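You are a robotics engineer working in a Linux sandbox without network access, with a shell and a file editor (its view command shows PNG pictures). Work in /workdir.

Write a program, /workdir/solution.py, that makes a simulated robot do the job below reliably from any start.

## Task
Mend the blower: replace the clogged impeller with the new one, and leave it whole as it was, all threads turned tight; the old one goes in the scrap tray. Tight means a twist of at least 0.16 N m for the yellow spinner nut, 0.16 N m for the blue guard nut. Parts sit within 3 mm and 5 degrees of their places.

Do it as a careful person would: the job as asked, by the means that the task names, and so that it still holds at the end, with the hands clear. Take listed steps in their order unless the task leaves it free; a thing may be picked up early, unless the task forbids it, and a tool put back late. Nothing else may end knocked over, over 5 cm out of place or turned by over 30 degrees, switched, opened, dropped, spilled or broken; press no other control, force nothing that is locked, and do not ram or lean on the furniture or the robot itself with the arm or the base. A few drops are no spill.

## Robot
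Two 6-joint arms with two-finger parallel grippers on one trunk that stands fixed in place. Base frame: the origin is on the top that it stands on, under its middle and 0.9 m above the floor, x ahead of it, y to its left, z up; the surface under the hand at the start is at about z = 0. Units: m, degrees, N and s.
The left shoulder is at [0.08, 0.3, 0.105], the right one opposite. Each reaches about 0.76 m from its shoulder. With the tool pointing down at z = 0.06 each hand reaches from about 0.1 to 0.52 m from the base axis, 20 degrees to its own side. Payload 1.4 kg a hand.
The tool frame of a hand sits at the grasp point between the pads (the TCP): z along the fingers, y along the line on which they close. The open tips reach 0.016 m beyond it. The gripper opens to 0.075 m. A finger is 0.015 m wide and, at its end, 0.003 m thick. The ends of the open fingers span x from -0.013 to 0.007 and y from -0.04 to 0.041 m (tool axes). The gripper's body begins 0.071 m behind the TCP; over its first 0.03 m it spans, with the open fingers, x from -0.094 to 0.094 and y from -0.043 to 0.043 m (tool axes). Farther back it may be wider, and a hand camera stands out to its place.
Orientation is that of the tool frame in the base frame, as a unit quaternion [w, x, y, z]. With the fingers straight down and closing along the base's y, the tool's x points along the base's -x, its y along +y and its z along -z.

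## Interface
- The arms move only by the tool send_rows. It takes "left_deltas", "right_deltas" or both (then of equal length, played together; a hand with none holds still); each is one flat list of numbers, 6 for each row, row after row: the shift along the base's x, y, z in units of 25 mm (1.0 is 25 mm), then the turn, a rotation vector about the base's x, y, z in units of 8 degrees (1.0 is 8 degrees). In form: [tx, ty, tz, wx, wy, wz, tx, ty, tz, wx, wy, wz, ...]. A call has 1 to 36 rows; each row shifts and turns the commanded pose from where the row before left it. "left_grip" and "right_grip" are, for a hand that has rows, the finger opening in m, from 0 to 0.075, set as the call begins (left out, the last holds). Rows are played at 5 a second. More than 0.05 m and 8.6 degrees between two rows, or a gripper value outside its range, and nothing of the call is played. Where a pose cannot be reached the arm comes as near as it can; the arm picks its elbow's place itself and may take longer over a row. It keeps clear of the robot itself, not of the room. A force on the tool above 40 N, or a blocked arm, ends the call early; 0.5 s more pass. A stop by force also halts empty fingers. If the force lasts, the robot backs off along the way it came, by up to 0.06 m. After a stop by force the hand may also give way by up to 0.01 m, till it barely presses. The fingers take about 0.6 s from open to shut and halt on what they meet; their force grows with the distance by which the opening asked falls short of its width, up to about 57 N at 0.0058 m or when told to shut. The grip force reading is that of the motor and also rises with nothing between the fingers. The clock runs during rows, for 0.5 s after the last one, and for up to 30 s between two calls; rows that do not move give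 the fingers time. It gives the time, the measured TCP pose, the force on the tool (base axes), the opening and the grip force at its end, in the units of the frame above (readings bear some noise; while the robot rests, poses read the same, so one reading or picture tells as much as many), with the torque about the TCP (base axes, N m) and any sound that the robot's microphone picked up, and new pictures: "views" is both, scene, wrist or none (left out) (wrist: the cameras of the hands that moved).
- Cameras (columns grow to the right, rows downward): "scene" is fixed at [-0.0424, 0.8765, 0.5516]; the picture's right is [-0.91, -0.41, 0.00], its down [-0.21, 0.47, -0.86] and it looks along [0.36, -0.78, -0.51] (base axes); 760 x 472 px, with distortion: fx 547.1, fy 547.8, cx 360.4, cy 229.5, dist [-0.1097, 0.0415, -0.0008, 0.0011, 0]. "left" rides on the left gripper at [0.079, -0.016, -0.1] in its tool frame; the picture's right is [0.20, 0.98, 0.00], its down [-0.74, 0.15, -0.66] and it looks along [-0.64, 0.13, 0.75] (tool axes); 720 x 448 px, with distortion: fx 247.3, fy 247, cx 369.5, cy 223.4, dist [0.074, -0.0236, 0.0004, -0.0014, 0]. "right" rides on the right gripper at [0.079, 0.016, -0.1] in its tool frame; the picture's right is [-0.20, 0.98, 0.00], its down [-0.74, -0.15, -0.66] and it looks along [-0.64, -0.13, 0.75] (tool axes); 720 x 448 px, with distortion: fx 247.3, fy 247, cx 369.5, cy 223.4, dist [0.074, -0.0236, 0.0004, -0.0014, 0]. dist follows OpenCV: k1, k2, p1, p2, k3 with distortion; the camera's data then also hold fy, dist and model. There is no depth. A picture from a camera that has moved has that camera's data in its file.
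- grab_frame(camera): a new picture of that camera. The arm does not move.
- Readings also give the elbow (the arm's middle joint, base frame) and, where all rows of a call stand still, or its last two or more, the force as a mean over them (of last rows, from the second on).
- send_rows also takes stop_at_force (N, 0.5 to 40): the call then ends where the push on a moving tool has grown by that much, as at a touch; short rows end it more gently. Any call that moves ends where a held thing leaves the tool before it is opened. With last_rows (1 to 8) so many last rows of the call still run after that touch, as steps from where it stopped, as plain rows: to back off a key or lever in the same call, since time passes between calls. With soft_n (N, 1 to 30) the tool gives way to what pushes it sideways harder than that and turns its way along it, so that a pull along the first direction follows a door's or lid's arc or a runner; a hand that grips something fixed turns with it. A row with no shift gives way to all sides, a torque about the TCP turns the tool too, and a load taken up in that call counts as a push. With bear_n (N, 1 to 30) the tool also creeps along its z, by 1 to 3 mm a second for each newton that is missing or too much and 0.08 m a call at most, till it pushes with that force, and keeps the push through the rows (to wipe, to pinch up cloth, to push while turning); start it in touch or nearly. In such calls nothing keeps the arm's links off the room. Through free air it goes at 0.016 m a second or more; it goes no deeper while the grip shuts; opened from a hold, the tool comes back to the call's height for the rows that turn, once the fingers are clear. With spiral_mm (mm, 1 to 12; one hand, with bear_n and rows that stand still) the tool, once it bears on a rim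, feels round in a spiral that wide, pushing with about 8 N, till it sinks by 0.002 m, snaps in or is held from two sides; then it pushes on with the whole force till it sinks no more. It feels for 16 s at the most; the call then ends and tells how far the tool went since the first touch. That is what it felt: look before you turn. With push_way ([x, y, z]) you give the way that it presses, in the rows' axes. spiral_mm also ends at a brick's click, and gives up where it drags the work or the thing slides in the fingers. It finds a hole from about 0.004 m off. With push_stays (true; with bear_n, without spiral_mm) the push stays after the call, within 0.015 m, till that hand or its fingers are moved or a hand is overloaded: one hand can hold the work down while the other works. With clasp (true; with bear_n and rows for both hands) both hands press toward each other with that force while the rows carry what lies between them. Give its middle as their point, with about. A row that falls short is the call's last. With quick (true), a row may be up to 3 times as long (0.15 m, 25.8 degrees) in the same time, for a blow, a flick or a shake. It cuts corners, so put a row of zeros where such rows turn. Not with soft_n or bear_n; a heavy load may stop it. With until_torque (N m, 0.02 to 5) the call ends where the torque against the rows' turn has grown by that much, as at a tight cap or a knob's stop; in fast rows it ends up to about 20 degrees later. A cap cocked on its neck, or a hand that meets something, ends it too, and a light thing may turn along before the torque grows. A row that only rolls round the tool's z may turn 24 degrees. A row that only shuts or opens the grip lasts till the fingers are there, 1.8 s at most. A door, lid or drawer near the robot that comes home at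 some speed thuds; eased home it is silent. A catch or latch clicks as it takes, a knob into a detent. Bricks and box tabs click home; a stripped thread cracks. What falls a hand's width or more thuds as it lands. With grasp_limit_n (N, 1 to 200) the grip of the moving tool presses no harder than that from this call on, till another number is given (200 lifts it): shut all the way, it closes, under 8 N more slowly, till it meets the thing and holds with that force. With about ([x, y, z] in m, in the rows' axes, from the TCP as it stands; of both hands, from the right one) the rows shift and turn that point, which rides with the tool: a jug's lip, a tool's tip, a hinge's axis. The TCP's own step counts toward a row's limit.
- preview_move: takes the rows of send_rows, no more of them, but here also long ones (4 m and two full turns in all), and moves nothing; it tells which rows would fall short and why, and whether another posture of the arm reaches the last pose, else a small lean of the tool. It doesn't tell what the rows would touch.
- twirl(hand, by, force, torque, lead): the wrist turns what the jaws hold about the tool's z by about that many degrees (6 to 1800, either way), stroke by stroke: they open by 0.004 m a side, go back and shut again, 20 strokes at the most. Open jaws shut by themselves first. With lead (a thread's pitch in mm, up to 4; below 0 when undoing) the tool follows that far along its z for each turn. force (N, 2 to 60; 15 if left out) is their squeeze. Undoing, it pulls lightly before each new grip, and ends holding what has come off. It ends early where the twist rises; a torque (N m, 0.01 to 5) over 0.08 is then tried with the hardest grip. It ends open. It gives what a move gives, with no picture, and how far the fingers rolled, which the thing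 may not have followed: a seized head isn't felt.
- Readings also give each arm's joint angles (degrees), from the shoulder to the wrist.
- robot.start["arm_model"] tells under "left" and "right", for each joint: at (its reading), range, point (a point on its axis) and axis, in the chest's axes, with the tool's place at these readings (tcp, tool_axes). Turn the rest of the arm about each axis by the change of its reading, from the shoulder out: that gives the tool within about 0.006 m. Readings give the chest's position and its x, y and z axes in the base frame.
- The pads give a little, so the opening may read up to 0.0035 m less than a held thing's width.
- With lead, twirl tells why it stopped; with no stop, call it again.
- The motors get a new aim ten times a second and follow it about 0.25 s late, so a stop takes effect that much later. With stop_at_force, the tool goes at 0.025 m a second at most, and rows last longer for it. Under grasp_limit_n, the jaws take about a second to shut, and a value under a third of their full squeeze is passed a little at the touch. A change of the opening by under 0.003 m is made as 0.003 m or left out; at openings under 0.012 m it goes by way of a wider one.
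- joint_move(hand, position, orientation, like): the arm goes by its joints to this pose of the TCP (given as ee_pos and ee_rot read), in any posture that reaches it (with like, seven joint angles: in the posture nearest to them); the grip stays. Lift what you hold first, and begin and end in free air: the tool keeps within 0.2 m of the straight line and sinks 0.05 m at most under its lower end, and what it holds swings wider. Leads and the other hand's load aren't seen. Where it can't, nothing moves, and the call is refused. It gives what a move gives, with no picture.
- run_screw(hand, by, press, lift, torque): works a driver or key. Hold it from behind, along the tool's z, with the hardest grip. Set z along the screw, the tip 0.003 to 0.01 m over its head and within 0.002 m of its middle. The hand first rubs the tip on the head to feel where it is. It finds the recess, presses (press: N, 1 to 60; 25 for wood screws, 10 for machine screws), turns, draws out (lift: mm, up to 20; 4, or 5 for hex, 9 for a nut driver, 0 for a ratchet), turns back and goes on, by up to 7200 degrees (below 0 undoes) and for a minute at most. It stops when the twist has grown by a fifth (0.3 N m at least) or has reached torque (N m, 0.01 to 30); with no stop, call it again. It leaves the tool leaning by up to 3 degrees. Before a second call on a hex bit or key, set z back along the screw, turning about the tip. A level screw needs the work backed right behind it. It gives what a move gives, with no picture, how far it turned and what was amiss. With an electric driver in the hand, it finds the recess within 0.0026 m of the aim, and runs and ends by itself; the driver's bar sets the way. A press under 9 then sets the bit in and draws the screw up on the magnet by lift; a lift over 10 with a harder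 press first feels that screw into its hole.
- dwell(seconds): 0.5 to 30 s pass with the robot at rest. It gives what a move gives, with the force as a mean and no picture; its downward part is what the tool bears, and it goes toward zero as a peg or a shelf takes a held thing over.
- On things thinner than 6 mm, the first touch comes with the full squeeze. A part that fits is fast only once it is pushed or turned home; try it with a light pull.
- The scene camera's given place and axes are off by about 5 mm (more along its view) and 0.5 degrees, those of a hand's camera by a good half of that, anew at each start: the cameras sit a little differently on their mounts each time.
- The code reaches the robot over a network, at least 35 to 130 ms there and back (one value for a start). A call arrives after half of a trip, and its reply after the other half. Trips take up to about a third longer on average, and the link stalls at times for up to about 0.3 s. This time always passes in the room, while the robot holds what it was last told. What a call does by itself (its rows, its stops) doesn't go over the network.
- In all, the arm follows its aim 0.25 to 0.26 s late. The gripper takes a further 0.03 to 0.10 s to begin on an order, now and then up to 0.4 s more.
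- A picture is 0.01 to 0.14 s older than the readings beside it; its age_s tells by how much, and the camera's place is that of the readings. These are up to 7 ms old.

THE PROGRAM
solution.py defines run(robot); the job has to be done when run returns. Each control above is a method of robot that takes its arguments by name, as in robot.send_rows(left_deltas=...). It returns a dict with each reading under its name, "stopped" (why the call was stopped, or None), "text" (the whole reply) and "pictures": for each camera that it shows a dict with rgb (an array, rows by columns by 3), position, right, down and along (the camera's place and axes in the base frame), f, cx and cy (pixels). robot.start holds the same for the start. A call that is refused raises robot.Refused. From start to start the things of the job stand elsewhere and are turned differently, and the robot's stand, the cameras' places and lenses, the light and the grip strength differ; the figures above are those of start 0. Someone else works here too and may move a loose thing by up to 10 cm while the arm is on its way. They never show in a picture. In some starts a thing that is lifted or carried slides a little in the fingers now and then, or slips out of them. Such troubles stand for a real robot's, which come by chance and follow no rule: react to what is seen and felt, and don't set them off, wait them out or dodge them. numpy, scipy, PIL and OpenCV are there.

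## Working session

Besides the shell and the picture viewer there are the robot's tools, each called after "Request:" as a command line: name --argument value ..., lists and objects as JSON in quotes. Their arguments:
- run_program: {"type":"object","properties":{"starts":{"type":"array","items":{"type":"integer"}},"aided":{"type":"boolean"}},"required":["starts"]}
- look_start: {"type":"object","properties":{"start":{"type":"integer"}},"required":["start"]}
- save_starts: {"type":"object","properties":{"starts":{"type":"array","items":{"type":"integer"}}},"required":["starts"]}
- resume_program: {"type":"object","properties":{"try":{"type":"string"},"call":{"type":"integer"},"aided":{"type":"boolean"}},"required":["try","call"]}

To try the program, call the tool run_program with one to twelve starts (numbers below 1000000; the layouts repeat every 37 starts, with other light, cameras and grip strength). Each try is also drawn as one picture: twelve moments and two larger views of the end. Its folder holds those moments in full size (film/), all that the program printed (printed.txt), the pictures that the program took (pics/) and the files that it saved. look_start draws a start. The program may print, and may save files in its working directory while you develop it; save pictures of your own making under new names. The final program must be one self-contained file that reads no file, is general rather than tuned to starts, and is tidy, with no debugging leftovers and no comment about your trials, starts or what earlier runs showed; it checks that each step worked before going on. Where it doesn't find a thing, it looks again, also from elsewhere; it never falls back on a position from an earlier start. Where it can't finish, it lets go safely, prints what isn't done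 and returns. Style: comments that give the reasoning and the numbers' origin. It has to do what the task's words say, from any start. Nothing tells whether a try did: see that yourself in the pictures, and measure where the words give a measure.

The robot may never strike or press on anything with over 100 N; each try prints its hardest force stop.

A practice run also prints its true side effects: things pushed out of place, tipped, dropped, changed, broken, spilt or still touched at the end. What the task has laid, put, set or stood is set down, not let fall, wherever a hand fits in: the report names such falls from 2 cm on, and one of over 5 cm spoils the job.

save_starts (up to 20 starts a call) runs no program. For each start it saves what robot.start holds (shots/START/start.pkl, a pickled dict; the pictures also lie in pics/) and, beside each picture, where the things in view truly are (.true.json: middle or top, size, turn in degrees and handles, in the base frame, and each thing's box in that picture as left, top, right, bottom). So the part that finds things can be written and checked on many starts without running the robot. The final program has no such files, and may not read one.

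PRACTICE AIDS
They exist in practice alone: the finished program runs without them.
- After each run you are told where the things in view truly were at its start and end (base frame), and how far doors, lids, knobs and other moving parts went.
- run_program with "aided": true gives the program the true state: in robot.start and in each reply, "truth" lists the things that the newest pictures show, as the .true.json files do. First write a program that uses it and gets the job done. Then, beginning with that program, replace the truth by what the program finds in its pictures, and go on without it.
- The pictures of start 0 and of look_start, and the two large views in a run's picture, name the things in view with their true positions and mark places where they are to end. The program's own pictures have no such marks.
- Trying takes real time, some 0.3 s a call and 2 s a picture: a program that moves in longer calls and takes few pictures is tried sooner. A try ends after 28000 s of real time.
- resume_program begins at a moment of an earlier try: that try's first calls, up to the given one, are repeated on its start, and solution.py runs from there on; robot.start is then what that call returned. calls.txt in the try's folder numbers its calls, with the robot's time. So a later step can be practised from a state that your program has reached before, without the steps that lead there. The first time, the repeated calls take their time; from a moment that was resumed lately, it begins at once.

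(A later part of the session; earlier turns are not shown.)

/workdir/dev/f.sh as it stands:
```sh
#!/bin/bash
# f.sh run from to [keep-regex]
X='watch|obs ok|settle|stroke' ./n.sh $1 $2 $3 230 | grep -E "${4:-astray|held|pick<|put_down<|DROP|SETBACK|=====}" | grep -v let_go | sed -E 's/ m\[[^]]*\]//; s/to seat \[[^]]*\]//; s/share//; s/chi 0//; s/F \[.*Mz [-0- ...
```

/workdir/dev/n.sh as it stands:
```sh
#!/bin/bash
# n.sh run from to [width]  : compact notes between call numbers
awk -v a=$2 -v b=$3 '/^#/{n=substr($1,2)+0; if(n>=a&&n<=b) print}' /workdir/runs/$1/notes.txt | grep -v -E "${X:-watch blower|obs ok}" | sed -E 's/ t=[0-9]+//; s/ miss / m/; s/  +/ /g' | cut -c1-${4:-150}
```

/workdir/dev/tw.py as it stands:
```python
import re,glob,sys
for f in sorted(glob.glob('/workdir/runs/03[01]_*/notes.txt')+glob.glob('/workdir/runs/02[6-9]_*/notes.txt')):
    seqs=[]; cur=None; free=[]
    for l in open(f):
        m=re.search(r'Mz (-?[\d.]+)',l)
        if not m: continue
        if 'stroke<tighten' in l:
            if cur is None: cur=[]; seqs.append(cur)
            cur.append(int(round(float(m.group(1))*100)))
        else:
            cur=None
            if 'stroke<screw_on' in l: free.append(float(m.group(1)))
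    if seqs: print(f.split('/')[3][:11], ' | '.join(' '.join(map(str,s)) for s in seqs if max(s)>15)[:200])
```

View /workdir/dev/m.jpg

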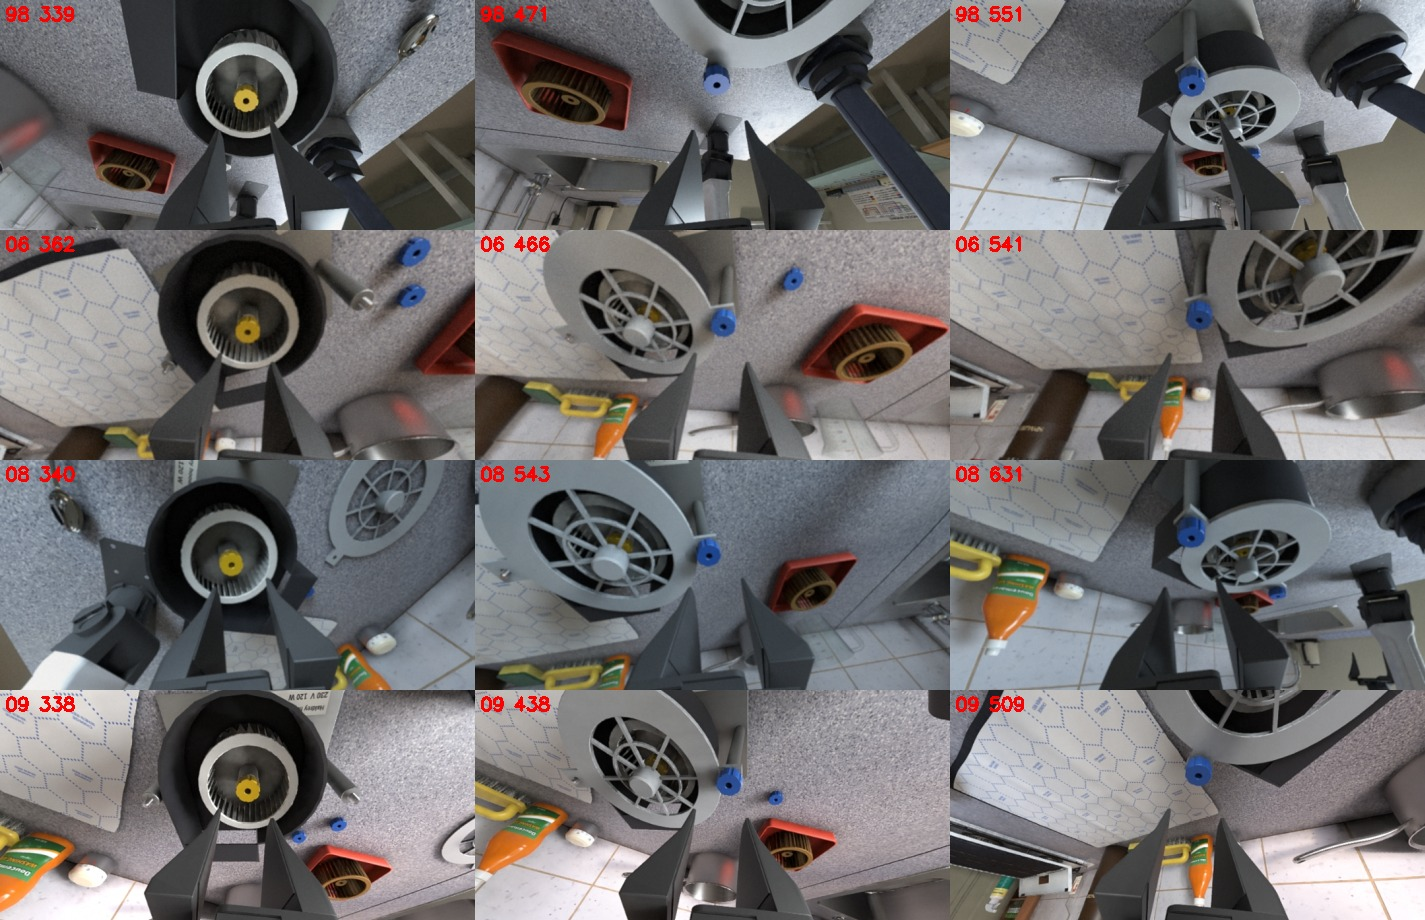

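```bash
cd /workdir/dev; sed -i "s#^for f in sorted(.*#for f in sorted(glob.glob('/workdir/runs/%s_*/notes.txt'%sys.argv[1])):#; s#\[3\]\[:11\]#[3][:12]#" tw.py; python3 tw.py 034 | cut -c1-220; python3 tw.py 032 | cut -c1-220; W=150 ./f.sh 034_start108 440 545 'is_free|=====|held|start_thread' | head -50
```

```text
034_start101 6 16 24 23 32 28 37 41 46 | 9 12 16 22 16 24 41 29 34 | 40 41
034_start105 8 15 16 21 27 27 30 37 41 47 | 10 9 11 20 15 22 12 6 17 21 24 | 28 35 26 21 17 1 2 27 36 45 | 6 17 25 22 29 20 35 42 42
034_start106 13 7 11 22 22 28 36 39 45 | 12 13 18 17 27 33 32 36 42 49 | 7 21 19 19 23 22 31 43 28 40 44
034_start108 9 13 15 15 26 25 31 42 34 38 54 | 10 17 14 22 32 27 30 32 45 46 | 4 12 12 23 26 25 35 19 32 42 | 25 45 48
034_start109 10 2 19 19 28 39 34 45 33 12 35 35 52 | 12 16 19 22 34 31 33 42 49 | 11 10 7 23 22 26 28 31 34 40 49
034_start115 17 10 18 17 31 26 36 45 | 5 10 20 16 | 14 24 28 27 21 4 10 31 39 42 | 6 15 13 18 12 9 24 26 30 27 39 40 45
034_start126 11 11 15 22 18 23 32 33 28 21 1 -7 26 43 44 | 11 13 16 17 27 | 14 25 30 34 40 41 | 13 16 14 15 22 21 24 31 39 36 44 51
034_start94 7 14 18 27 26 29 37 41 51 | 9 7 16 9 12 39 32 33 36 42 15 28 16 16 41 52 | 14 9 18 21 22 27 29 37 39 45
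034_start95 8 9 15 19 15 9 15 22 27 29 44 40 | 9 17 16 21 30 33 36 37 45 | 8 11 17 22 20 23 30 32 36 40 33 20 6 24 42 47
034_start96 10 18 14 20 24 35 36 36 48 | 18 30 38 18 9 -2 23 38 34 37 44 | 9 17 16 11 23 22 30 24 22 -1 9 24 36 43 45
034_start97 11 15 19 23 25 37 34 41 42 | 15 8 20 26 23 24 30 35 45 34 41 63 | 6 12 19 | 20 17 26 34 35 44 46
034_start98 9 13 14 16 23 27 35 20 15 6 -12 15 39 46 | 15 14 12 16 22 27 28 | -3 1 25 32 38 47 | 6 12 16 13 19 26 30 31 39 45
032_start76 7 13 16 20 33 29 30 36 36 53 | 12 22 25 15 20 25 18 12 -3 26 29 27 43 46 | 10 14 12 19 | 17 18 23 26 32 36 43 50
032_start79 10 8 5 1 11 21 15 39 34 29 31 47 45 | 9 9 17 11 15 30 38 37 38 37 35 25 11 7 28 47 51 | 8 14 12 24 23 22 32 26 19 -2 6 28 29 41 42
032_start80 9 16 17 29 21 30 37 38 38 51 | 15 16 15 20 23 4 5 24 27 38 35 43 43 | 13 13 14 12 22 27 24 32 38 28 28 17 6 13 25 36 46
032_start85 8 13 13 17 20 28 34 38 40 46 | 12 17 18 22 25 18 2 -9 21 25 31 41 43 | 16 26 38 32 31 34 35 42 50
032_start87 6 7 14 20 19 8 7 22 37 32 36 46 | 9 10 13 15 24 26 35 37 51 | 10 12 19 28 16 28 31 32 41 43
032_start88 1 9 24 14 6 5 18 24 26 31 30 45 42 | 6 16 19 17 24 33 48 | 12 16 22 25 28 34 30 41 44
032_start90 8 13 15 19 24 30 32 38 41 47 | 10 10 17 24 18 22 29 42 39 | 13 16 16 20 22 29 31 36 38 42 58
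032_start91 10 6 11 13 33 38 29 42 41 | 11 7 17 19 25 32 18 44 27 48 44 | 6 13 15 15 7 6 18 30 25 22 30 37 40 44
032_start92 10 19 17 21 33 33 39 51 | 13 16 21 20 26 26 38 41 43 | 3 13 24 14 21 25 26 33 46 40
032_start93 14 11 13 19 20 23 26 13 3 0 15 25 34 44 45 | 11 13 18 23 27 23 35 58 | 13 11 13 19 20 22 20 21 11 0 7 27 31 37 45
#442 is_free<start_thread r [184.3 -58.1 142.4] y-27 l7  w22.9 P 
#442 is_free True rise 5.52
#447 held  1.00 n 27 [-1.1 0.1 -0.0 -0.1 -0.3 0.0]  tilt 4.8 
#450 held  0.93 n 25 [-0.7 0.1 -0.1 -0.1 -0.2 0.0]  tilt 0.2 
#451 line_up<start_thread r [193.7 -61.9 145.0] y146 l7  w22.9 
#452 lower<start_thread r [193.5 -62.8 142.7] y146 l7  w22.9 
#453 lower<start_thread r [192.8 -62.8 141.8] y146 l7  w22.9 
#454 lower<start_thread r [193.0 -62.2 140.2] y146 l7  w22.9 
#455 lower<start_thread r [192.9 -62.2 140.0] y146 l7  w22.9 
#456 lower<start_thread r [193.0 -62.2 139.7] y146 l7  w22.9 
#457 lower<start_thread r [193.0 -62.0 139.4] y146 l7  w22.9 
#458 held  1.00 n 27 [-0.6 0.1 0.1 -0.0 -0.1 0.0]  tilt 0.3 
#461 is_free<start_thread r [184.6 -56.4 139.8] y-27 l7  w22.9 P 
#462 is_free<start_thread r [184.8 -57.3 142.3] y-27 l7  w22.9 P 
#462 is_free True rise 5.52
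#467 held  1.00 n 27 [-2.0 0.2 -0.3 -0.1 -0.7 0.0]  tilt 4.7 
#469 held  1.00 n 27 [-1.9 0.2 -0.3 -0.1 -0.7 0.0]  tilt 0.6 
#472 held  0.89 n 24 [-1.7 0.2 -0.4 -0.1 -0.7 0.0]  tilt 0.4 
#473 line_up<start_thread r [192.5 -62.9 143.6] y146 l8  w22.9 
#474 lower<start_thread r [192.1 -62.7 142.3] y146 l8  w22.9 
#475 lower<start_thread r [192.2 -62.6 141.4] y146 l8  w22.9 
#476 lower<start_thread r [191.8 -62.5 140.1] y146 l8  w22.9 
#477 lower<start_thread r [191.8 -62.6 139.7] y146 l8  w22.9 
#478 held  0.96 n 26 [-1.4 0.1 -0.2 -0.0 -0.5 0.0]  tilt 0.2 
#481 is_free<start_thread r [184.8 -57.4 142.6] y-28 l7  w22.9 P 
#482 is_free<start_thread r [184.4 -58.1 143.9] y-28 l7  w22.9 P 
#482 is_free True rise 5.52
#487 held  1.00 n 27 [-1.5 0.3 -0.3 -0.1 -0.4 0.0]  tilt 4.6 
#489 held  0.93 n 25 [-1.1 0.2 -0.3 -0.1 -0.3 0.0]  tilt 0.1 
#490 line_up<start_thread r [192.4 -61.6 144.0] y146 l8  w22.9 
#491 lower<start_thread r [192.8 -62.5 142.7] y146 l8  w22.9 
#492 lower<start_thread r [191.7 -61.5 140.7] y147 l8  w22.9 
#493 lower<start_thread r [192.2 -60.3 139.3] y146 l8  w22.9 
#494 lower<start_thread r [192.2 -60.3 139.1] y146 l8  w22.9 
#495 lower<start_thread r [193.2 -60.6 138.6] y146 l8  w22.9 
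#496 held  0.93 n 25 [-3.2 0.3 -1.4 -0.1 -1.0 0.0]  tilt 0.7 
#499 is_free<start_thread r [184.6 -57.4 138.4] y-21 l9  w22.9 P 
#500 is_free<start_thread r [184.8 -56.9 138.5] y-21 l9  w22.9 
#500 is_free False rise 5.53
#543 ===== 11 screw the second guard nut on tight
```

```bash
cd /workdir/dev; cat h_slip.py; cat mk.sh; grep -h -E "SETBACK" ../runs/03[024]_*/notes.txt | sed -E 's/^#[0-9]+ t=[0-9]+ //' | cut -c1-130 | sort | uniq -c | sort -rn | head -20
```

```text
# practice hook: lets carried parts fall on the way so as to exercise the recovery
RNG = np.random.default_rng()
SLIP = dict(left=None, seen=set())
CHANCE = {2: .1, 3: .1, 4: .35, 5: .3, 6: .25, 7: .6, 8: .5, 9: .7, 10: .5, 11: .5}
_send = Arm.send
def send(arm, angles, grip=None, **k):
    names = [f.name for f in traceback.extract_stack()]
    if arm.load and not arm.load.fitted and ('travel' in names or 'lift' in names) and len(angles):
        key = JOB[1]
        if key not in SLIP['seen']:
            SLIP['seen'].add(key); SLIP['left'] = RNG.uniform(.03, .13) if RNG.random() < CHANCE[key] else None
        if SLIP['left'] is not None:
            P = np.array([arm.pose(q)[:3, 3] for q in [arm.aim] + list(angles)])
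            way = np.cumsum(np.linalg.norm(np.diff(P, axis=0), axis=1))
            if way[-1] < SLIP['left']: SLIP['left'] -= way[-1]
            else:
                n = int(np.abs(way - SLIP['left']).argmin()); SLIP['left'] = None; part = arm.load
                _send(arm, angles[:n + 1]); arm.load = None; _send(arm, angles[n + 1:n + 2], grip=.034, still=2); _send(arm, [], grip=0., still=6, look=True)
                say('DROP', part.name, 'from', v1(arm.pose()[:3, 3] * 1000), [(t['centre'], t.get('tilt')) for t in arm.reply.get('truth', []) if part.name.split()[0].replace('guard', 'inlet') in t['name'] and 'centre' in t])
                part.lose(); raise Setback('practice drop ' + part.name)
    return _send(arm, angles, grip, **k)
Arm.send = send

COUNT = {}
_back = Job.back_off
def back_off(j):
    COUNT[JOB[1]] = COUNT.get(JOB[1], 0) + 1
    if COUNT[JOB[1]] > 3: raise SystemError('enough')
    _back(j)
Job.back_off = back_off
#!/bin/bash
# mk.sh [hookfile] [statefile ...]
cd /workdir/dev; cat p1_core.py p2_parts.py p3_arm.py p4_job.py dbg.py > ../solution.py
[ -n "$1" ] && [ "$1" != - ] && cat $1 >> ../solution.py
shift
for f in "$@"; do echo "STATE.append('$(base64 -w0 $f)')" >> ../solution.py; python3 -c "import pickle;print('$f resume call',pickle.load(open('$f','rb'))[:2])"; done
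python3 -m py_compile ../solution.py
      7 !!!!! SETBACK the blue nut could not be approached | approach<take<screw_on<<lambda><attempt
      6 !!!!! SETBACK there is no way to grip the yellow nut | any_grip<pick_up<retrieve<attempt
      4 !!!!! SETBACK there is no room on the counter for the guard | free_spot<park<take_guard<attempt
      4 !!!!! SETBACK the guard did not come to rest where it should | put_down<park<take_guard<attempt
      3 !!!!! SETBACK there is no way to grip the yellow nut | choose<approach<take<screw_on<fit_spinner
      2 !!!!! SETBACK there is no way to grip the blue nut | choose<approach<take<screw_on<<lambda>
      1 !!!!! SETBACK there is no room on the counter for the guard | free_spot<park<<lambda><give_up
      1 !!!!! SETBACK the yellow nut did not come to rest where it should | put_down<park<take_off<<lambda><attempt
      1 !!!!! SETBACK the new impeller left the fingers | send<line<travel<line_up<slide_on
      1 !!!!! SETBACK the blue nut left the fingers | send<line<travel<park<take_off
```

```bash
cd /workdir/dev; cat p1_core.py
```

```text
import numpy as np
import cv2
from scipy.spatial.distance import cdist
from scipy.spatial.transform import Rotation


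# ---------------------------------------------------------------- frames (4 x 4; metres, degrees)

def rot(v):
    return cv2.Rodrigues(np.radians(np.array(v, float)))[0]


def rotvec(R):
    return np.degrees(Rotation.from_matrix(R).as_rotvec())


def frame(p=(0, 0, 0), R=np.eye(3)):
    T = np.eye(4)
    T[:3, :3], T[:3, 3] = R, p
    return T


def inv(T):
    return frame(-T[:3, :3].T @ T[:3, 3], T[:3, :3].T)


def apply(T, P):
    return np.asarray(P) @ T[:3, :3].T + T[:3, 3]


def nudge(T, d):
    """T shifted by d[:3] and turned about its own origin by d[3:]."""
    return frame(T[:3, 3] + d[:3], rot(d[3:]) @ T[:3, :3])


def gap(T, T0):
    """The nudge that takes T0 to T."""
    return np.r_[T[:3, 3] - T0[:3, 3], rotvec(T[:3, :3] @ T0[:3, :3].T)]


def level(x, y, yaw=0., z=0.):
    return frame((x, y, z), rot((0, 0, yaw)))


def lifted(T, dz):
    return frame((0, 0, dz)) @ T


def heading(T):
    return np.degrees(np.arctan2(-T[0, 1], T[1, 1]))


def turned(T, yaw):
    """T turned about its own z until it has the heading `yaw`."""
    return T @ level(0, 0, yaw - heading(T))


def tilt(T):
    return np.degrees(np.arccos(np.clip(T[2, 2], -1, 1)))


def wrap(a, period=360.):
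    return (a + period / 2) % period - period / 2


def downward(p, yaw, lean=0.):
    """Fingers down at p. A lean about the closing line keeps the pads upright and adds reach."""
    return frame(p, rot((0, 0, yaw)) @ rot((0, -lean, 0)) @ np.diag([-1., 1, -1]))


def norm(v):
    return float(np.linalg.norm(v))


def aside(p, q, eye):
    """How far p lies from the line of sight to q."""
    sight = q - eye[:3, 3]
    return norm(np.cross(p - q, sight)) / norm(sight)


# ---------------------------------------------------------------- pictures

class Picture:
    def __init__(self, data):
        self.rgb = data['rgb']
        axes = Rotation.from_matrix(np.array([data['right'], data['down'], data['along']]).T)
        self.T = frame(data['position'], axes.as_matrix())
        self.f = np.array([data['f'], data.get('fy', data['f'])])
        self.c = np.array([data['cx'], data['cy']])
        self.dist = np.array(data.get('dist', np.zeros(5)), float)
        self.smooth = cv2.GaussianBlur(self.rgb.astype(np.float32), (0, 0), .8)
        self.clear = np.ones(self.rgb.shape[:2], np.uint8)      # 0 where the own hand hides the view

    def project(self, P, T):
        """Pixels of points P for a camera at T; far outside the picture where they can't be seen."""
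        X = (np.asarray(P) - T[:3, 3]) @ T[:3, :3]
        z = np.maximum(X[..., 2], 1e-3)
        x, y = X[..., 0] / z, X[..., 1] / z
        r2 = np.minimum(x * x + y * y, 3.6 if self.dist[0] > 0 else 1.3)   # the lens model folds back beyond
        k1, k2, p1, p2, k3 = self.dist
        k = 1 + r2 * (k1 + r2 * (k2 + r2 * k3))
        return np.stack([x * k + 2 * p1 * x * y + p2 * (r2 + 2 * x * x),
                         y * k + p1 * (r2 + 2 * y * y) + 2 * p2 * x * y], -1) * self.f + self.c

    def rays(self, uv, T):
        K = np.array([[self.f[0], 0, self.c[0]], [0, self.f[1], self.c[1]], [0, 0, 1]])
        n = cv2.undistortPointsIter(np.array(uv, float).reshape(-1, 1, 2), K, self.dist, None, None, (3, 40, 1e-9))
        d = np.c_[n.reshape(-1, 2), np.ones(len(n))] @ T[:3, :3].T
        return d / np.linalg.norm(d, axis=1)[:, None]

    def on_plane(self, uv, T, z):
        d = self.rays(uv, T)
        return T[:3, 3] + d * ((z - T[2, 3]) / np.minimum(d[:, 2], -1e-3))[:, None]

    def hide(self, P, T, margin=3):
        """Marks as hidden what lies behind the convex body with the corners P."""
        hull = cv2.convexHull(np.clip(self.project(P, T), -3000, 3000).astype(np.int32))
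        cv2.fillConvexPoly(self.clear, hull, 0)
        cv2.polylines(self.clear, [hull], True, 0, 2 * margin + 1)

    def shows(self, uv):
        h, w = self.clear.shape
        inside = (uv > 3).all(-1) & (uv < [w - 4, h - 4]).all(-1)
        i = np.clip(uv, 0, [w - 1, h - 1]).astype(int)
        return inside & (self.clear[i[..., 1], i[..., 0]] > 0)


# ---------------------------------------------------------------- edge models and their fit
# A model is a table of points on edges: place (3), outward normal (3), direction (3), the height of
# the wall under the edge, and whether the part is known to be the brighter side (1) or not (0).

def path(P, wall=0., bright=0, out=None):
    """The middles of the legs of a line of points; outward is to its right unless given."""
    P = np.array(P, float)
    along = np.diff(P, axis=0)
    along /= np.linalg.norm(along, axis=1)[:, None]
    out = np.cross(along, (0, 0, 1)) if out is None else np.broadcast_to(out, along.shape)
    return np.c_[(P[1:] + P[:-1]) / 2, out, along, np.full(len(along), wall), np.full(len(along), bright)]


def edge(a, b, n, **kind):
    return path(np.linspace(a, b, n + 1), **kind)


def circle(r, z, n):
    a = np.linspace(0, 2 * np.pi, n + 1)
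    return np.c_[r * np.cos(a), r * np.sin(a), np.full(n + 1, z)]


def ring(r, z, n, out=1, **kind):
    return path(circle(r / np.cos(np.pi / n), z, n)[::out], **kind)


def placed(M, T):
    return np.c_[apply(T, M[:, :3]), M[:, 3:6] @ T[:3, :3].T, M[:, 6:9] @ T[:3, :3].T, M[:, 9:]]


def outline(pic, M, T):
    """Pixels and outward picture normals of a model, and which points make a clean step in the picture."""
    P = M[:, :3]
    u = pic.project(P, T)
    t = pic.project(P + M[:, 6:9] * 1e-4, T) - u
    n = np.c_[t[:, 1], -t[:, 0]] / (np.linalg.norm(t, axis=1)[:, None] + 1e-12)
    n *= np.sign(((pic.project(P + M[:, 3:6] * 1e-4, T) - u) * n).sum(1))[:, None]
    up = np.cross(M[:, 3:6], M[:, 6:9])
    wall = ((pic.project(P - M[:, 9:10] * up, T) - u) * n).sum(1)       # where it shows, it has the top's colour
    from_above = (((T[:3, 3] - P) * up).sum(1) > 0) | (M[:, 9] == 0) & (M[:, 10] == 0)
    return u, n, pic.shows(u) & (wall < 1) & from_above


def find_edges(pic, M, T, reach):
    """For each model point the likeliest step within `reach` pixels along its normal."""
    u, n, ok = outline(pic, M, T)
    s = np.arange(-reach - 4, reach + 4.01, .5)
    side = np.linspace(-2.5, 2.5, 5)[:, None, None, None] * np.c_[-n[:, 1], n[:, 0]][:, None]
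    X = (u[:, None] + s[:, None] * n[:, None] + side).astype(np.float32)
    S = np.array([cv2.remap(pic.smooth, x[..., 0], x[..., 1], cv2.INTER_LINEAR, borderMode=cv2.BORDER_REPLICATE) for x in X])
    profile = S.mean(0)
    step, s = profile[:, 6:-8] - profile[:, 8:-6], s[7:-7]
    # A true edge runs smoothly along itself; the speckles of the counter do not.
    rough = S.mean(3).std(0)
    rough = sum(rough[:, k:k + len(s)] for k in range(5, 10)) / 5
    g = np.where(M[:, 10:] != 0, step.mean(2) * M[:, 10:], np.linalg.norm(step, axis=2) / 1.7)
    q = g / (1 + rough)
    peak = (g[:, 1:-1] >= g[:, :-2]) & (g[:, 1:-1] > g[:, 2:])
    score = np.where(peak, np.tanh(q[:, 1:-1] / 8) * np.exp(-.5 * (s[1:-1] / reach) ** 2), 0)
    i, j = np.arange(len(M)), score.argmax(1) + 1
    a, b, c = g[i, j - 1], g[i, j], g[i, j + 1]
    offset = s[j] + .25 * (a - c) / np.minimum(a - 2 * b + c, -1e-6)
    found = ok & (score.max(1) > 0) & (q[i, j] > 1)
    return u + offset[:, None] * n, n, ok, found, np.tanh(q[i, j] / 4)


def support(pic, M, T):
    _, _, _, found, weight = find_edges(pic, M, T, 2)
    return weight[found].sum()


def coarse_turn(pic, M, T, reach):
    """The camera T turned so that the model, slid as a whole by up to `reach` pixels, meets most edges."""
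    u, n, ok = outline(pic, M, T)
    if ok.sum() < 10:
        return T
    light = cv2.GaussianBlur(np.sqrt(pic.smooth.mean(2) + 10) * 2, (0, 0), 1.3)
    gx, gy = [cv2.copyMakeBorder(cv2.Sobel(light, -1, *d) * pic.clear, *[reach] * 4, 0) for d in ((1, 0), (0, 1))]
    votes, size = 0, 2 * reach + 1
    for (x, y), (a, b), bright in zip(np.round(u[ok]).astype(int), n[ok], M[ok, 10]):
        g = np.clip(-gx[y:y + size, x:x + size] * a - gy[y:y + size, x:x + size] * b, -6, 6)
        votes = votes + (g * bright if bright else .5 * np.abs(g))
    shift = np.array(np.unravel_index(votes.argmax(), votes.shape)[::-1]) - reach
    seen, expected = pic.rays([u[ok].mean(0) + shift, u[ok].mean(0)], T)
    return nudge(T, np.r_[0, 0, 0, np.degrees(np.cross(seen, expected))])


def fit_view(pic, M, prior, cov, search=0, start=None):
    """Camera pose in the model's frame, its information matrix, and the share and count of edges met."""
    T = start if start is not None else coarse_turn(pic, M, prior, search) if search else prior
    weight, h = np.linalg.inv(cov), np.diag([1e-5] * 3 + [1e-2] * 3)
    for reach in (12, 8, 5, 3, 2, 2) if search > 25 else (6, 4, 3, 2, 2):
        e, n, visible, ok, w = find_edges(pic, M, T, reach)
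        if ok.sum() < 8:
            return prior, np.zeros((6, 6)), 0., 0
        for _ in range(3):
            r, *moved = [((pic.project(M[ok, :3], nudge(T, d)) - e[ok]) * n[ok]).sum(1) for d in [np.zeros(6), *h]]
            J = (np.array(moved) - r).T / np.diag(h)
            W = 2 * w[ok] / (1 + (3 * r / reach) ** 2) ** 2       # a good edge counts as 0.7 px
            H = J.T @ (J * W[:, None])
            T = nudge(T, -np.linalg.solve(H + weight, J.T @ (W * r) + weight @ gap(T, prior)))
    met = int((np.abs(r) < .8).sum())
    return T, H, met / visible.sum(), met


def spread(metres, degrees):
    return np.diag(np.r_[np.broadcast_to(metres, 3), np.broadcast_to(degrees, 3)] ** 2)


def jacobian(f, x, steps):
    T = f(x)
    return T, np.array([gap(f(x + d), T) / d.sum() for d in np.diag(steps)]).T


def fit_pose(pic, M, place, eye, metres, degrees, search=0):
    """The pose of a model that is thought to be at `place` before a camera at `eye`, and the share and count met."""
    T0, J = jacobian(lambda x: inv(nudge(place, x)) @ eye, np.zeros(6), [1e-5] * 3 + [.01] * 3)
    cov = J @ spread(metres, degrees) @ J.T + spread(.0001, .03)
    T, _, share, met = fit_view(pic, M, T0, cov, search)
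    likely = gap(T, T0) @ np.linalg.solve(cov, gap(T, T0)) < 25
    return eye @ inv(T), share * likely, met * likely
```

```bash
cd /workdir/dev; cat p2_parts.py
```

```text
# ---------------------------------------------------------------- the parts (measured in pictures of them)
# Each part's frame stands in the middle of its underside; the blower's has x along the two studs.

STUD = .098                         # from the shaft to each guard stud
RIM, STUD_TOP = .116, .128          # heights of the housing's rim and of the studs' tips
FLOOR, SHAFT_TOP = .049, .092       # heights of the impeller's seat and of the shaft's tip
HUB = .036                          # height of an impeller's hub
PITCH = .001                        # of all three threads, which are right-handed


def guard_model():
    parts = [ring(.087, .004, 120, wall=.004), ring(.060, .004, 96, -1, wall=.004, bright=1),
             ring(.036, .004, 32, -1, wall=.003, bright=1), ring(.039, .004, 32, wall=.003, bright=1),
             ring(.012, .024, 24, wall=.02)]
    for a, b in ((.017, .033), (.042, .057)):
        spoke = np.vstack([edge((a, -.0018, .004), (b, -.0018, .004), 4, wall=.003, bright=1),
                           edge((b, .0018, .004), (a, .0018, .004), 4, wall=.003, bright=1)])
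        parts += [placed(spoke, level(0, 0, 45 * k)) for k in range(8)]
    ear = [(.088, -.012, .004), (.110, -.012, .004), (.110, .012, .004), (.088, .012, .004)]
    ear = np.vstack([edge(p, q, 6, wall=.004) for p, q in zip(ear, ear[1:])])
    return np.vstack(parts + [ear, placed(ear, level(0, 0, 180))])


def housing_model():
    """A scroll of 20 straight pieces, the outlet's top plate and the two posts with their studs."""
    a, r = np.radians(np.linspace(100, 360, 21)), np.linspace(.0668, .086, 21)
    parts = []
    for inset, way in ((0, 1), (.0031, -1)):
        corners = np.c_[(r - inset) * np.cos(a), (r - inset) * np.sin(a), np.full(21, RIM)][::way]
        parts += [edge(p, q, 4, wall=.06, bright=way < 0) for p, q in zip(corners, corners[1:])]
    outlet = [(.086, 0, RIM), (.086, .0996, RIM), (-.0122, .0996, RIM), (-.0122, .068, RIM)]
    parts += [edge(p, q, n, wall=.06) for p, q, n in zip(outlet, outlet[1:], (20, 20, 6))]
    post = np.vstack([ring(.008, RIM - .0003, 14, wall=.06), ring(.0022, STUD_TOP, 6, wall=.012)])
    return np.vstack(parts + [placed(post, level(x, 0)) for x in (-STUD, STUD)])


GUARD, HOUSING = guard_model(), housing_model()
OUTLET = HOUSING[(HOUSING[:, 1] > .03) & (np.hypot(HOUSING[:, 0], HOUSING[:, 1]) > .094)]   # shows beside the guard
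# A nut is a grooved wheel, 12 mm thick, on a brass collar of 4 mm; its edges as seen from above and from below.
FLIP = frame((0, 0, .016), rot((0, 180, 0)))
BORE = ring(.0033, .016, 12, -1, bright=1)
COLLAR = np.vstack([ring(.0074, .016, 24, wall=.004), ring(.0074, .012, 24, wall=-.004), ring(.0029, .016, 12, -1, bright=1)])
NUT = np.vstack([ring(.0126, .016, 32, wall=.012), ring(.0126, .004, 32, wall=-.012), BORE,
                 placed(np.vstack([ring(.0126, .012, 32, wall=.012), ring(.0126, 0, 32, wall=-.012), COLLAR]), FLIP)])
IMPELLER = np.vstack([ring(.0518, .0518, 72, wall=.002), ring(.0428, .0518, 60, -1, wall=.002, bright=1),
                      ring(.0118, HUB, 24, wall=HUB, bright=1), ring(.004, HUB, 12, -1, bright=1)])
TRAY = np.vstack([placed(edge((.08, -.08, .03), (.08, .08, .03), 40), level(0, 0, 90 * k)) for k in range(4)])

# Corners of the right hand's open fingers in the tool frame: tip, knee and shoulder of the outer edge
# that faces the camera, then front tip, back tip and root of the pad.
FINGERS = np.array([[[8.4, -37.5, 14.2], [9.2, -41.8, -14.5], [10.1, -54.1, -46.8],
                     [6.9, -37.5, 17.8], [-7.4, -37.5, 17.4], [-47.3, -37.5, -35.4]],
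                    [[9.8, 38.8, 14.0], [10.6, 43.9, -16.7], [11.4, 59.6, -56.0],
                     [7.1, 37.5, 13.8], [-8.1, 37.5, 10.9], [-41.5, 37.5, -53.3]]]) / 1000
WIDE = .075


def fingers(side, width):
    closed = (WIDE - width) / 2 * np.array([[[0, 1, 0]], [[0, -1, 0]]])
    return (FINGERS + closed) * [1, 1 if side == 'right' else -1, 1]


def finger_model(side, width):
    parts = []
    for tip, knee, shoulder, front, back, root in fingers(side, width):
        out = np.array([0, np.sign(tip[1]), 0])
        parts += [edge(tip, knee, 10, out=out), edge(knee, shoulder, 16, out=out)[1:-2],
                  edge(front, back, 3, out=-out), edge(back, root, 24, out=-out)[:-3]]
    return np.vstack(parts)


def band(inner, outer, z):
    """A flat ring, cut into convex pieces."""
    return [np.vstack([circle(inner, z, 32)[k:k + 2], circle(outer, z, 32)[k:k + 2]]) for k in range(32)]


def drum(r, height):
    return np.vstack([circle(r, z, 12) for z in (0, height)])


def solids(M):
    """Convex bodies that cover a part; the guard's are such that the blower shows through its grille."""
    if M is not GUARD:
        return [np.vstack([M[:, :3], M[:, :3] * [1, 1, 0]])]
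    flat = band(.06, .087, 0) + band(.036, .039, 0)
    for count, a, b, half in (8, 0, .06, .0018), (2, .08, .11, .012):       # spokes and ears
        bar = [(x, y, 0) for x in (a, b) for y in (-half, half)]
        flat += [apply(level(0, 0, 360 * k / count), bar) for k in range(count)]
    return [np.vstack([P, P + (0, 0, .004)]) for P in flat] + [drum(.013, .024)]


def top_points(M):
    """Points of a thing that lie close enough together for no finger to pass between them."""
    return np.vstack([M[:, :3], circle(.0473, .0518, 100)]) if M is IMPELLER else M[:, :3]


def hide_hand(pic, side, width, lens):
    for tip, knee, shoulder, front, back, root in fingers(side, width):
        inner = [[v[0], front[1], v[2]] for v in (knee, shoulder)]
        pic.hide([tip, front, back, knee, inner[0], (back + root) / 2], lens)
        pic.hide([knee, shoulder, shoulder - [0, 0, .03], *inner, (back + root) / 2, root], lens)
    pic.clear[int(pic.project(np.array([.011, 0, -.06]), lens)[1]):] = 0       # the gripper's body


# ---------------------------------------------------------------- finding things in a picture

CELL = .003
GRID = np.stack(np.meshgrid(np.arange(-.18, .78, CELL), np.arange(-.9, .9, CELL)), -1)     # all within reach


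def cell(p):
    return tuple(np.clip(np.round((p[:2] - GRID[0, 0]) / CELL), 0, np.array(GRID.shape[1::-1]) - 1).astype(int).tolist())


def from_above(pic, T, image, z):
    """`image` laid out on GRID at the height z, and which cells are in sight and not too aslant."""
    u = pic.project(np.dstack([GRID, np.full(GRID.shape[:2], z)]), T).astype(np.float32)
    steep = np.linalg.norm(GRID - T[:2, 3], axis=2) < 2 * (T[2, 3] - z)
    return cv2.remap(image, u[..., 0], u[..., 1], cv2.INTER_LINEAR), pic.shows(u) & steep


def best_cells(scores, yaws, count):
    """(x, y, yaw, score) of the highest peaks that lie apart."""
    best, found = np.max(scores, 0), []
    for _ in range(count):
        i, j = np.unravel_index(best.argmax(), best.shape)
        found.append((*GRID[i, j], yaws[np.argmax([s[i, j] for s in scores])], best[i, j]))
        cv2.circle(best, (int(j), int(i)), 7, -1e6, -1)
    return found


def shape_matches(pic, T, M, z, yaws):
    """Places at which the picture's edges run the way the model's do, on the model's main level."""
    height = np.median(M[:, 2])
    M = M[np.abs(M[:, 2] - height) < .006]
    view, seen = from_above(pic, T, np.sqrt(cv2.GaussianBlur(pic.smooth, (0, 0), 1) + 10), z + height)
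    gx, gy = cv2.Sobel(view, -1, 1, 0), cv2.Sobel(view, -1, 0, 1)
    a, b, power = [cv2.GaussianBlur(v.sum(2), (0, 0), .8) for v in (gx * gx - gy * gy, 2 * gx * gy, gx * gx + gy * gy)]
    weight = (seen / (power + 3)).astype(np.float32)        # 3: about what the counter's speckles give
    half, scores = int(np.abs(M[:, :2]).max() * 1.5 / CELL), []
    for yaw in yaws:
        m = placed(M, level(0, 0, yaw))
        kernels = np.zeros((2, 2 * half + 1, 2 * half + 1), np.float32)
        j, i = (np.round(m[:, :2] / CELL).astype(int) + half).T
        np.add.at(kernels, (0, i, j), m[:, 3] ** 2 - m[:, 4] ** 2)
        np.add.at(kernels, (1, i, j), 2 * m[:, 3] * m[:, 4])
        scores.append((cv2.filter2D(a * weight, -1, kernels[0]) + cv2.filter2D(b * weight, -1, kernels[1])) / len(m))
    return [c[:3] for c in best_cells(scores, yaws, 3) if c[3] > .1]


def ears_show(pic, T):
    """How well the picture bears out a guard's ears, which have the shade of the rim beside them: -32 to 32, 0 if hidden."""
    pairs = [[(end * x, y, .004), (end * .082, y, .004)]
             for end in (-1, 1) for x in (.091, .095, .101, .106) for y in (-.009, -.006, .006, .009)]
    u = pic.project(pairs, T)
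    x, y = np.round(u[pic.shows(u).all(1)]).astype(int).T
    ear, rim = pic.smooth[y, x].mean(2)
    return (1 - np.clip(np.abs(ear - rim) / 12, 0, 2)).sum()


def best_turn(pic, M, T, symmetry):
    """The camera T taken round the model's axis to where most edges are met. A guard's spokes are met every 45 degrees."""
    return max((level(0, 0, a) @ T for a in np.arange(0, symmetry, 3)),
               key=lambda T: support(pic, M, T) + (M is GUARD) * ears_show(pic, T))


def tint(pic, colour):
    """How much of the colour each pixel has, from 0 to 1, after taking out the light's cast."""
    grey = np.median(pic.smooth[::4, ::4] / (pic.smooth[::4, ::4].mean(2, keepdims=True) + 1), (0, 1))
    r, g, b = np.moveaxis(pic.smooth / np.clip(grey, .85, 1.15).astype(np.float32), 2, 0)
    if colour == 'yellow':      # the nut gives 0.55, or 0.4 in the dark inside the brown impeller, which gives 0.25
        return np.clip(((np.minimum(g, 2 * r - g) - b) / (r + b + 6) - .26) / .12, 0, 1)
    excess = {'blue': b - r, 'brown': r - b, 'red': r - g - np.abs(g - b)}[colour]
    return np.clip((excess / (np.maximum(r, b) + 20) - .12) / .2, 0, 1)


def tray_match(pic, T):
    """(x, y, yaw, score) of the square that is most nearly filled with red while a band round it is not.

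    What is out of sight counts neither way, so a tray that is partly hidden is still placed rightly.
    """
    view, seen = from_above(pic, T, tint(pic, 'red'), .025)
    x, y = np.meshgrid(*[np.arange(-46, 47) * CELL] * 2)
    yaws, scores = np.arange(0, 90, 10), []
    for yaw in np.radians(yaws):
        size = np.maximum(np.abs(x * np.cos(yaw) + y * np.sin(yaw)), np.abs(y * np.cos(yaw) - x * np.sin(yaw)))
        inside, band = np.float32(size < .08), np.float32((size >= .08) & (size < .1))
        scores.append((cv2.filter2D((2 * view - 1) * seen, -1, inside) - cv2.filter2D(view * seen, -1, band)) / inside.sum())
    return best_cells(scores, yaws, 1)[0]


def nut_matches(pic, T, colour, z):
    """The middles of patches of the colour that would have the size of a nut at the height z."""
    mask = cv2.morphologyEx(np.uint8(tint(pic, colour) > .5), cv2.MORPH_OPEN, np.ones((3, 3)))
    found = []
    for contour in cv2.findContours(mask, cv2.RETR_EXTERNAL, cv2.CHAIN_APPROX_SIMPLE)[0]:
        patch = cv2.moments(cv2.convexHull(contour))
        if patch['m00'] > 60:
            p = pic.on_plane([patch['m10'] / patch['m00'], patch['m01'] / patch['m00']], T, z)[0]
            wheel = np.vstack([p + circle(.0126, dz, 16) for dz in (-.006, .006)])
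            size = patch['m00'] / (cv2.contourArea(cv2.convexHull(np.float32(pic.project(wheel, T)))) + 1)
            if .45 < size < 1.9:        # on its side it may look smaller or larger
                found.append((abs(size - 1), *p[:2]))
    return [(x, y, 0.) for _, x, y in sorted(found)[:4]]


def nut_likeness(pic, T, colour):
    """A function that tells, from 0 to 1, how well a nut in a given pose explains the picture, and how much of it shows.

    A nut is too small and plain for its edges to tell how it lies. Instead it is drawn: its outline should
    cover the patch of colour; wall, face, collar and bore should each be of one shade; and the collar,
    which alone tells head from foot, should look more like brass than what is round the nut.
    """
    patch, shades, in_view = tint(pic, colour), np.log(pic.smooth + 15), pic.clear > 0
    brass = tint(pic, 'brown') * (1 - patch)
    rims = np.array([circle(r, z, 20) for r, z in ((.0126, .004), (.0126, .016), (.0074, 0), (.0074, .004), (.003, 0), (.003, .016))])

    def likeness(place):
        u = pic.project(apply(place, rims), T)
        (x0, y0), (x1, y1) = np.clip([u.min((0, 1)) - 5, u.max((0, 1)) + 6], 0, patch.shape[::-1]).astype(int)
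        clear = in_view[y0:y1, x0:x1]
        if clear.sum() < 100:
            return 0., 0.
        drawn, up = np.zeros((y1 - y0, x1 - x0), np.uint8), apply(inv(place), T[:3, 3])[2]
        layers = [(u[2:4], 3, True), (u[:2], 1, True), (u[1], 2, up > .016), (u[5], 4, up > .016),
                  (u[0], 2, up < .004), (u[2:4], 3, up < .004), (u[4], 4, up < 0)]
        for corners, label, shows in layers:
            if shows:
                cv2.fillConvexPoly(drawn, cv2.convexHull(np.int32((corners.reshape(-1, 2) - (x0, y0)) * 16)), label, shift=4)
        label, (tinted, metal, shade) = drawn[clear], [image[y0:y1, x0:x1][clear] for image in (patch, brass, shades)]
        shown = (label > 0).sum() / ((drawn > 0).sum() + 1)
        if shown < .4:
            return 0., 0.
        wheel, plastic = (label == 1) | (label == 2), label < 3
        cover = tinted[wheel].sum() / (np.maximum(tinted, wheel)[plastic].sum() + 1)
        left = sum(shade[label == k].var(0).sum() * (label == k).sum() for k in np.unique(label[label > 0]))
        even = 1 - .7 * left / ((shade[label > 0].var(0).sum() + .03) * (label > 0).sum())     # 0.03: the picture's grain
        around = metal[label == 0].sum() / ((label == 0).sum() + 1)
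        collar = (4 * metal[label == 3] - 1 - 3 * around).sum() / (label > 0).sum()
        return cover * (even + .5 * collar), shown

    return likeness


def nut_lies(upright, T):
    """The ways in which a nut may lie where the camera T would see an upright one. At 38 degrees it rests on both rims."""
    floor, sight = upright[2, 3], apply(upright, (0, 0, .01)) - T[:3, 3]
    ways = [(0, .01, 360), (90, .013, 20), (180, .006, 360), (38, .0125, 45)] + [(145, .012, 45)] * bool(floor)
    for lean, height, step in ways:     # height: of the wheel's middle
        middle = T[:3, 3] + sight * (floor + height - T[2, 3]) / sight[2]
        for yaw in range(0, 360, step):
            yield frame(middle, rot((0, 0, yaw)) @ rot((0, lean, 0))) @ frame((0, 0, -.01))


def climb(score, place, normal=(0, 0, 1), sizes=(1, 1, .5, .5, .25)):
    """The best pose near `place`, found by ever smaller turns about the upright and shifts across `normal`; and its score."""
    best, steps = score(place), np.diag([0, 0, 0, 0, 0, 8.])[3:]
    steps[:2, :3] = .0015 * np.linalg.svd([normal])[2][1:]
    for size in sizes:
        for d in np.vstack([steps, -steps]) * size:
            value = score(nudge(place, d))
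            if value > best:
                best, place = value, nudge(place, d)
    return place, best


def depth(cells):
    """How far each cell of the grid lies inside the given ones."""
    return cv2.distanceTransform(np.uint8(cells), cv2.DIST_L2, 5) * CELL


def bare_counter(pic, T):
    """Cells seen to be bare, and cells seen at all. The counter is evenly speckled; things are smooth or edged."""
    light = np.log(pic.rgb.astype(np.float32).mean(2) + 15)
    grain = np.abs(cv2.GaussianBlur(light, (0, 0), .9) - cv2.GaussianBlur(light, (0, 0), 2.2))
    grain = cv2.medianBlur(np.clip(grain * 4000, 0, 255).astype(np.uint8), 11)
    view, seen = from_above(pic, T, np.float32((grain > 30) & (grain < 200)), 0.)
    return seen & (cv2.GaussianBlur(view, (0, 0), 1.5) > .7), seen
```

```bash
cd /workdir/dev; ./mk.sh -; timeout 500 python3 fake.py 27 6 2>&1 | tail -4; ./mk.sh h_slip.py
```

```text
27 ended at step 12 835.1999999999991
   cpu 8 sim 835 calls 446 pics 166 spots []
6 ended at step 12 835.999999999999
   cpu 9 sim 836 calls 427 pics 152 spots []
```

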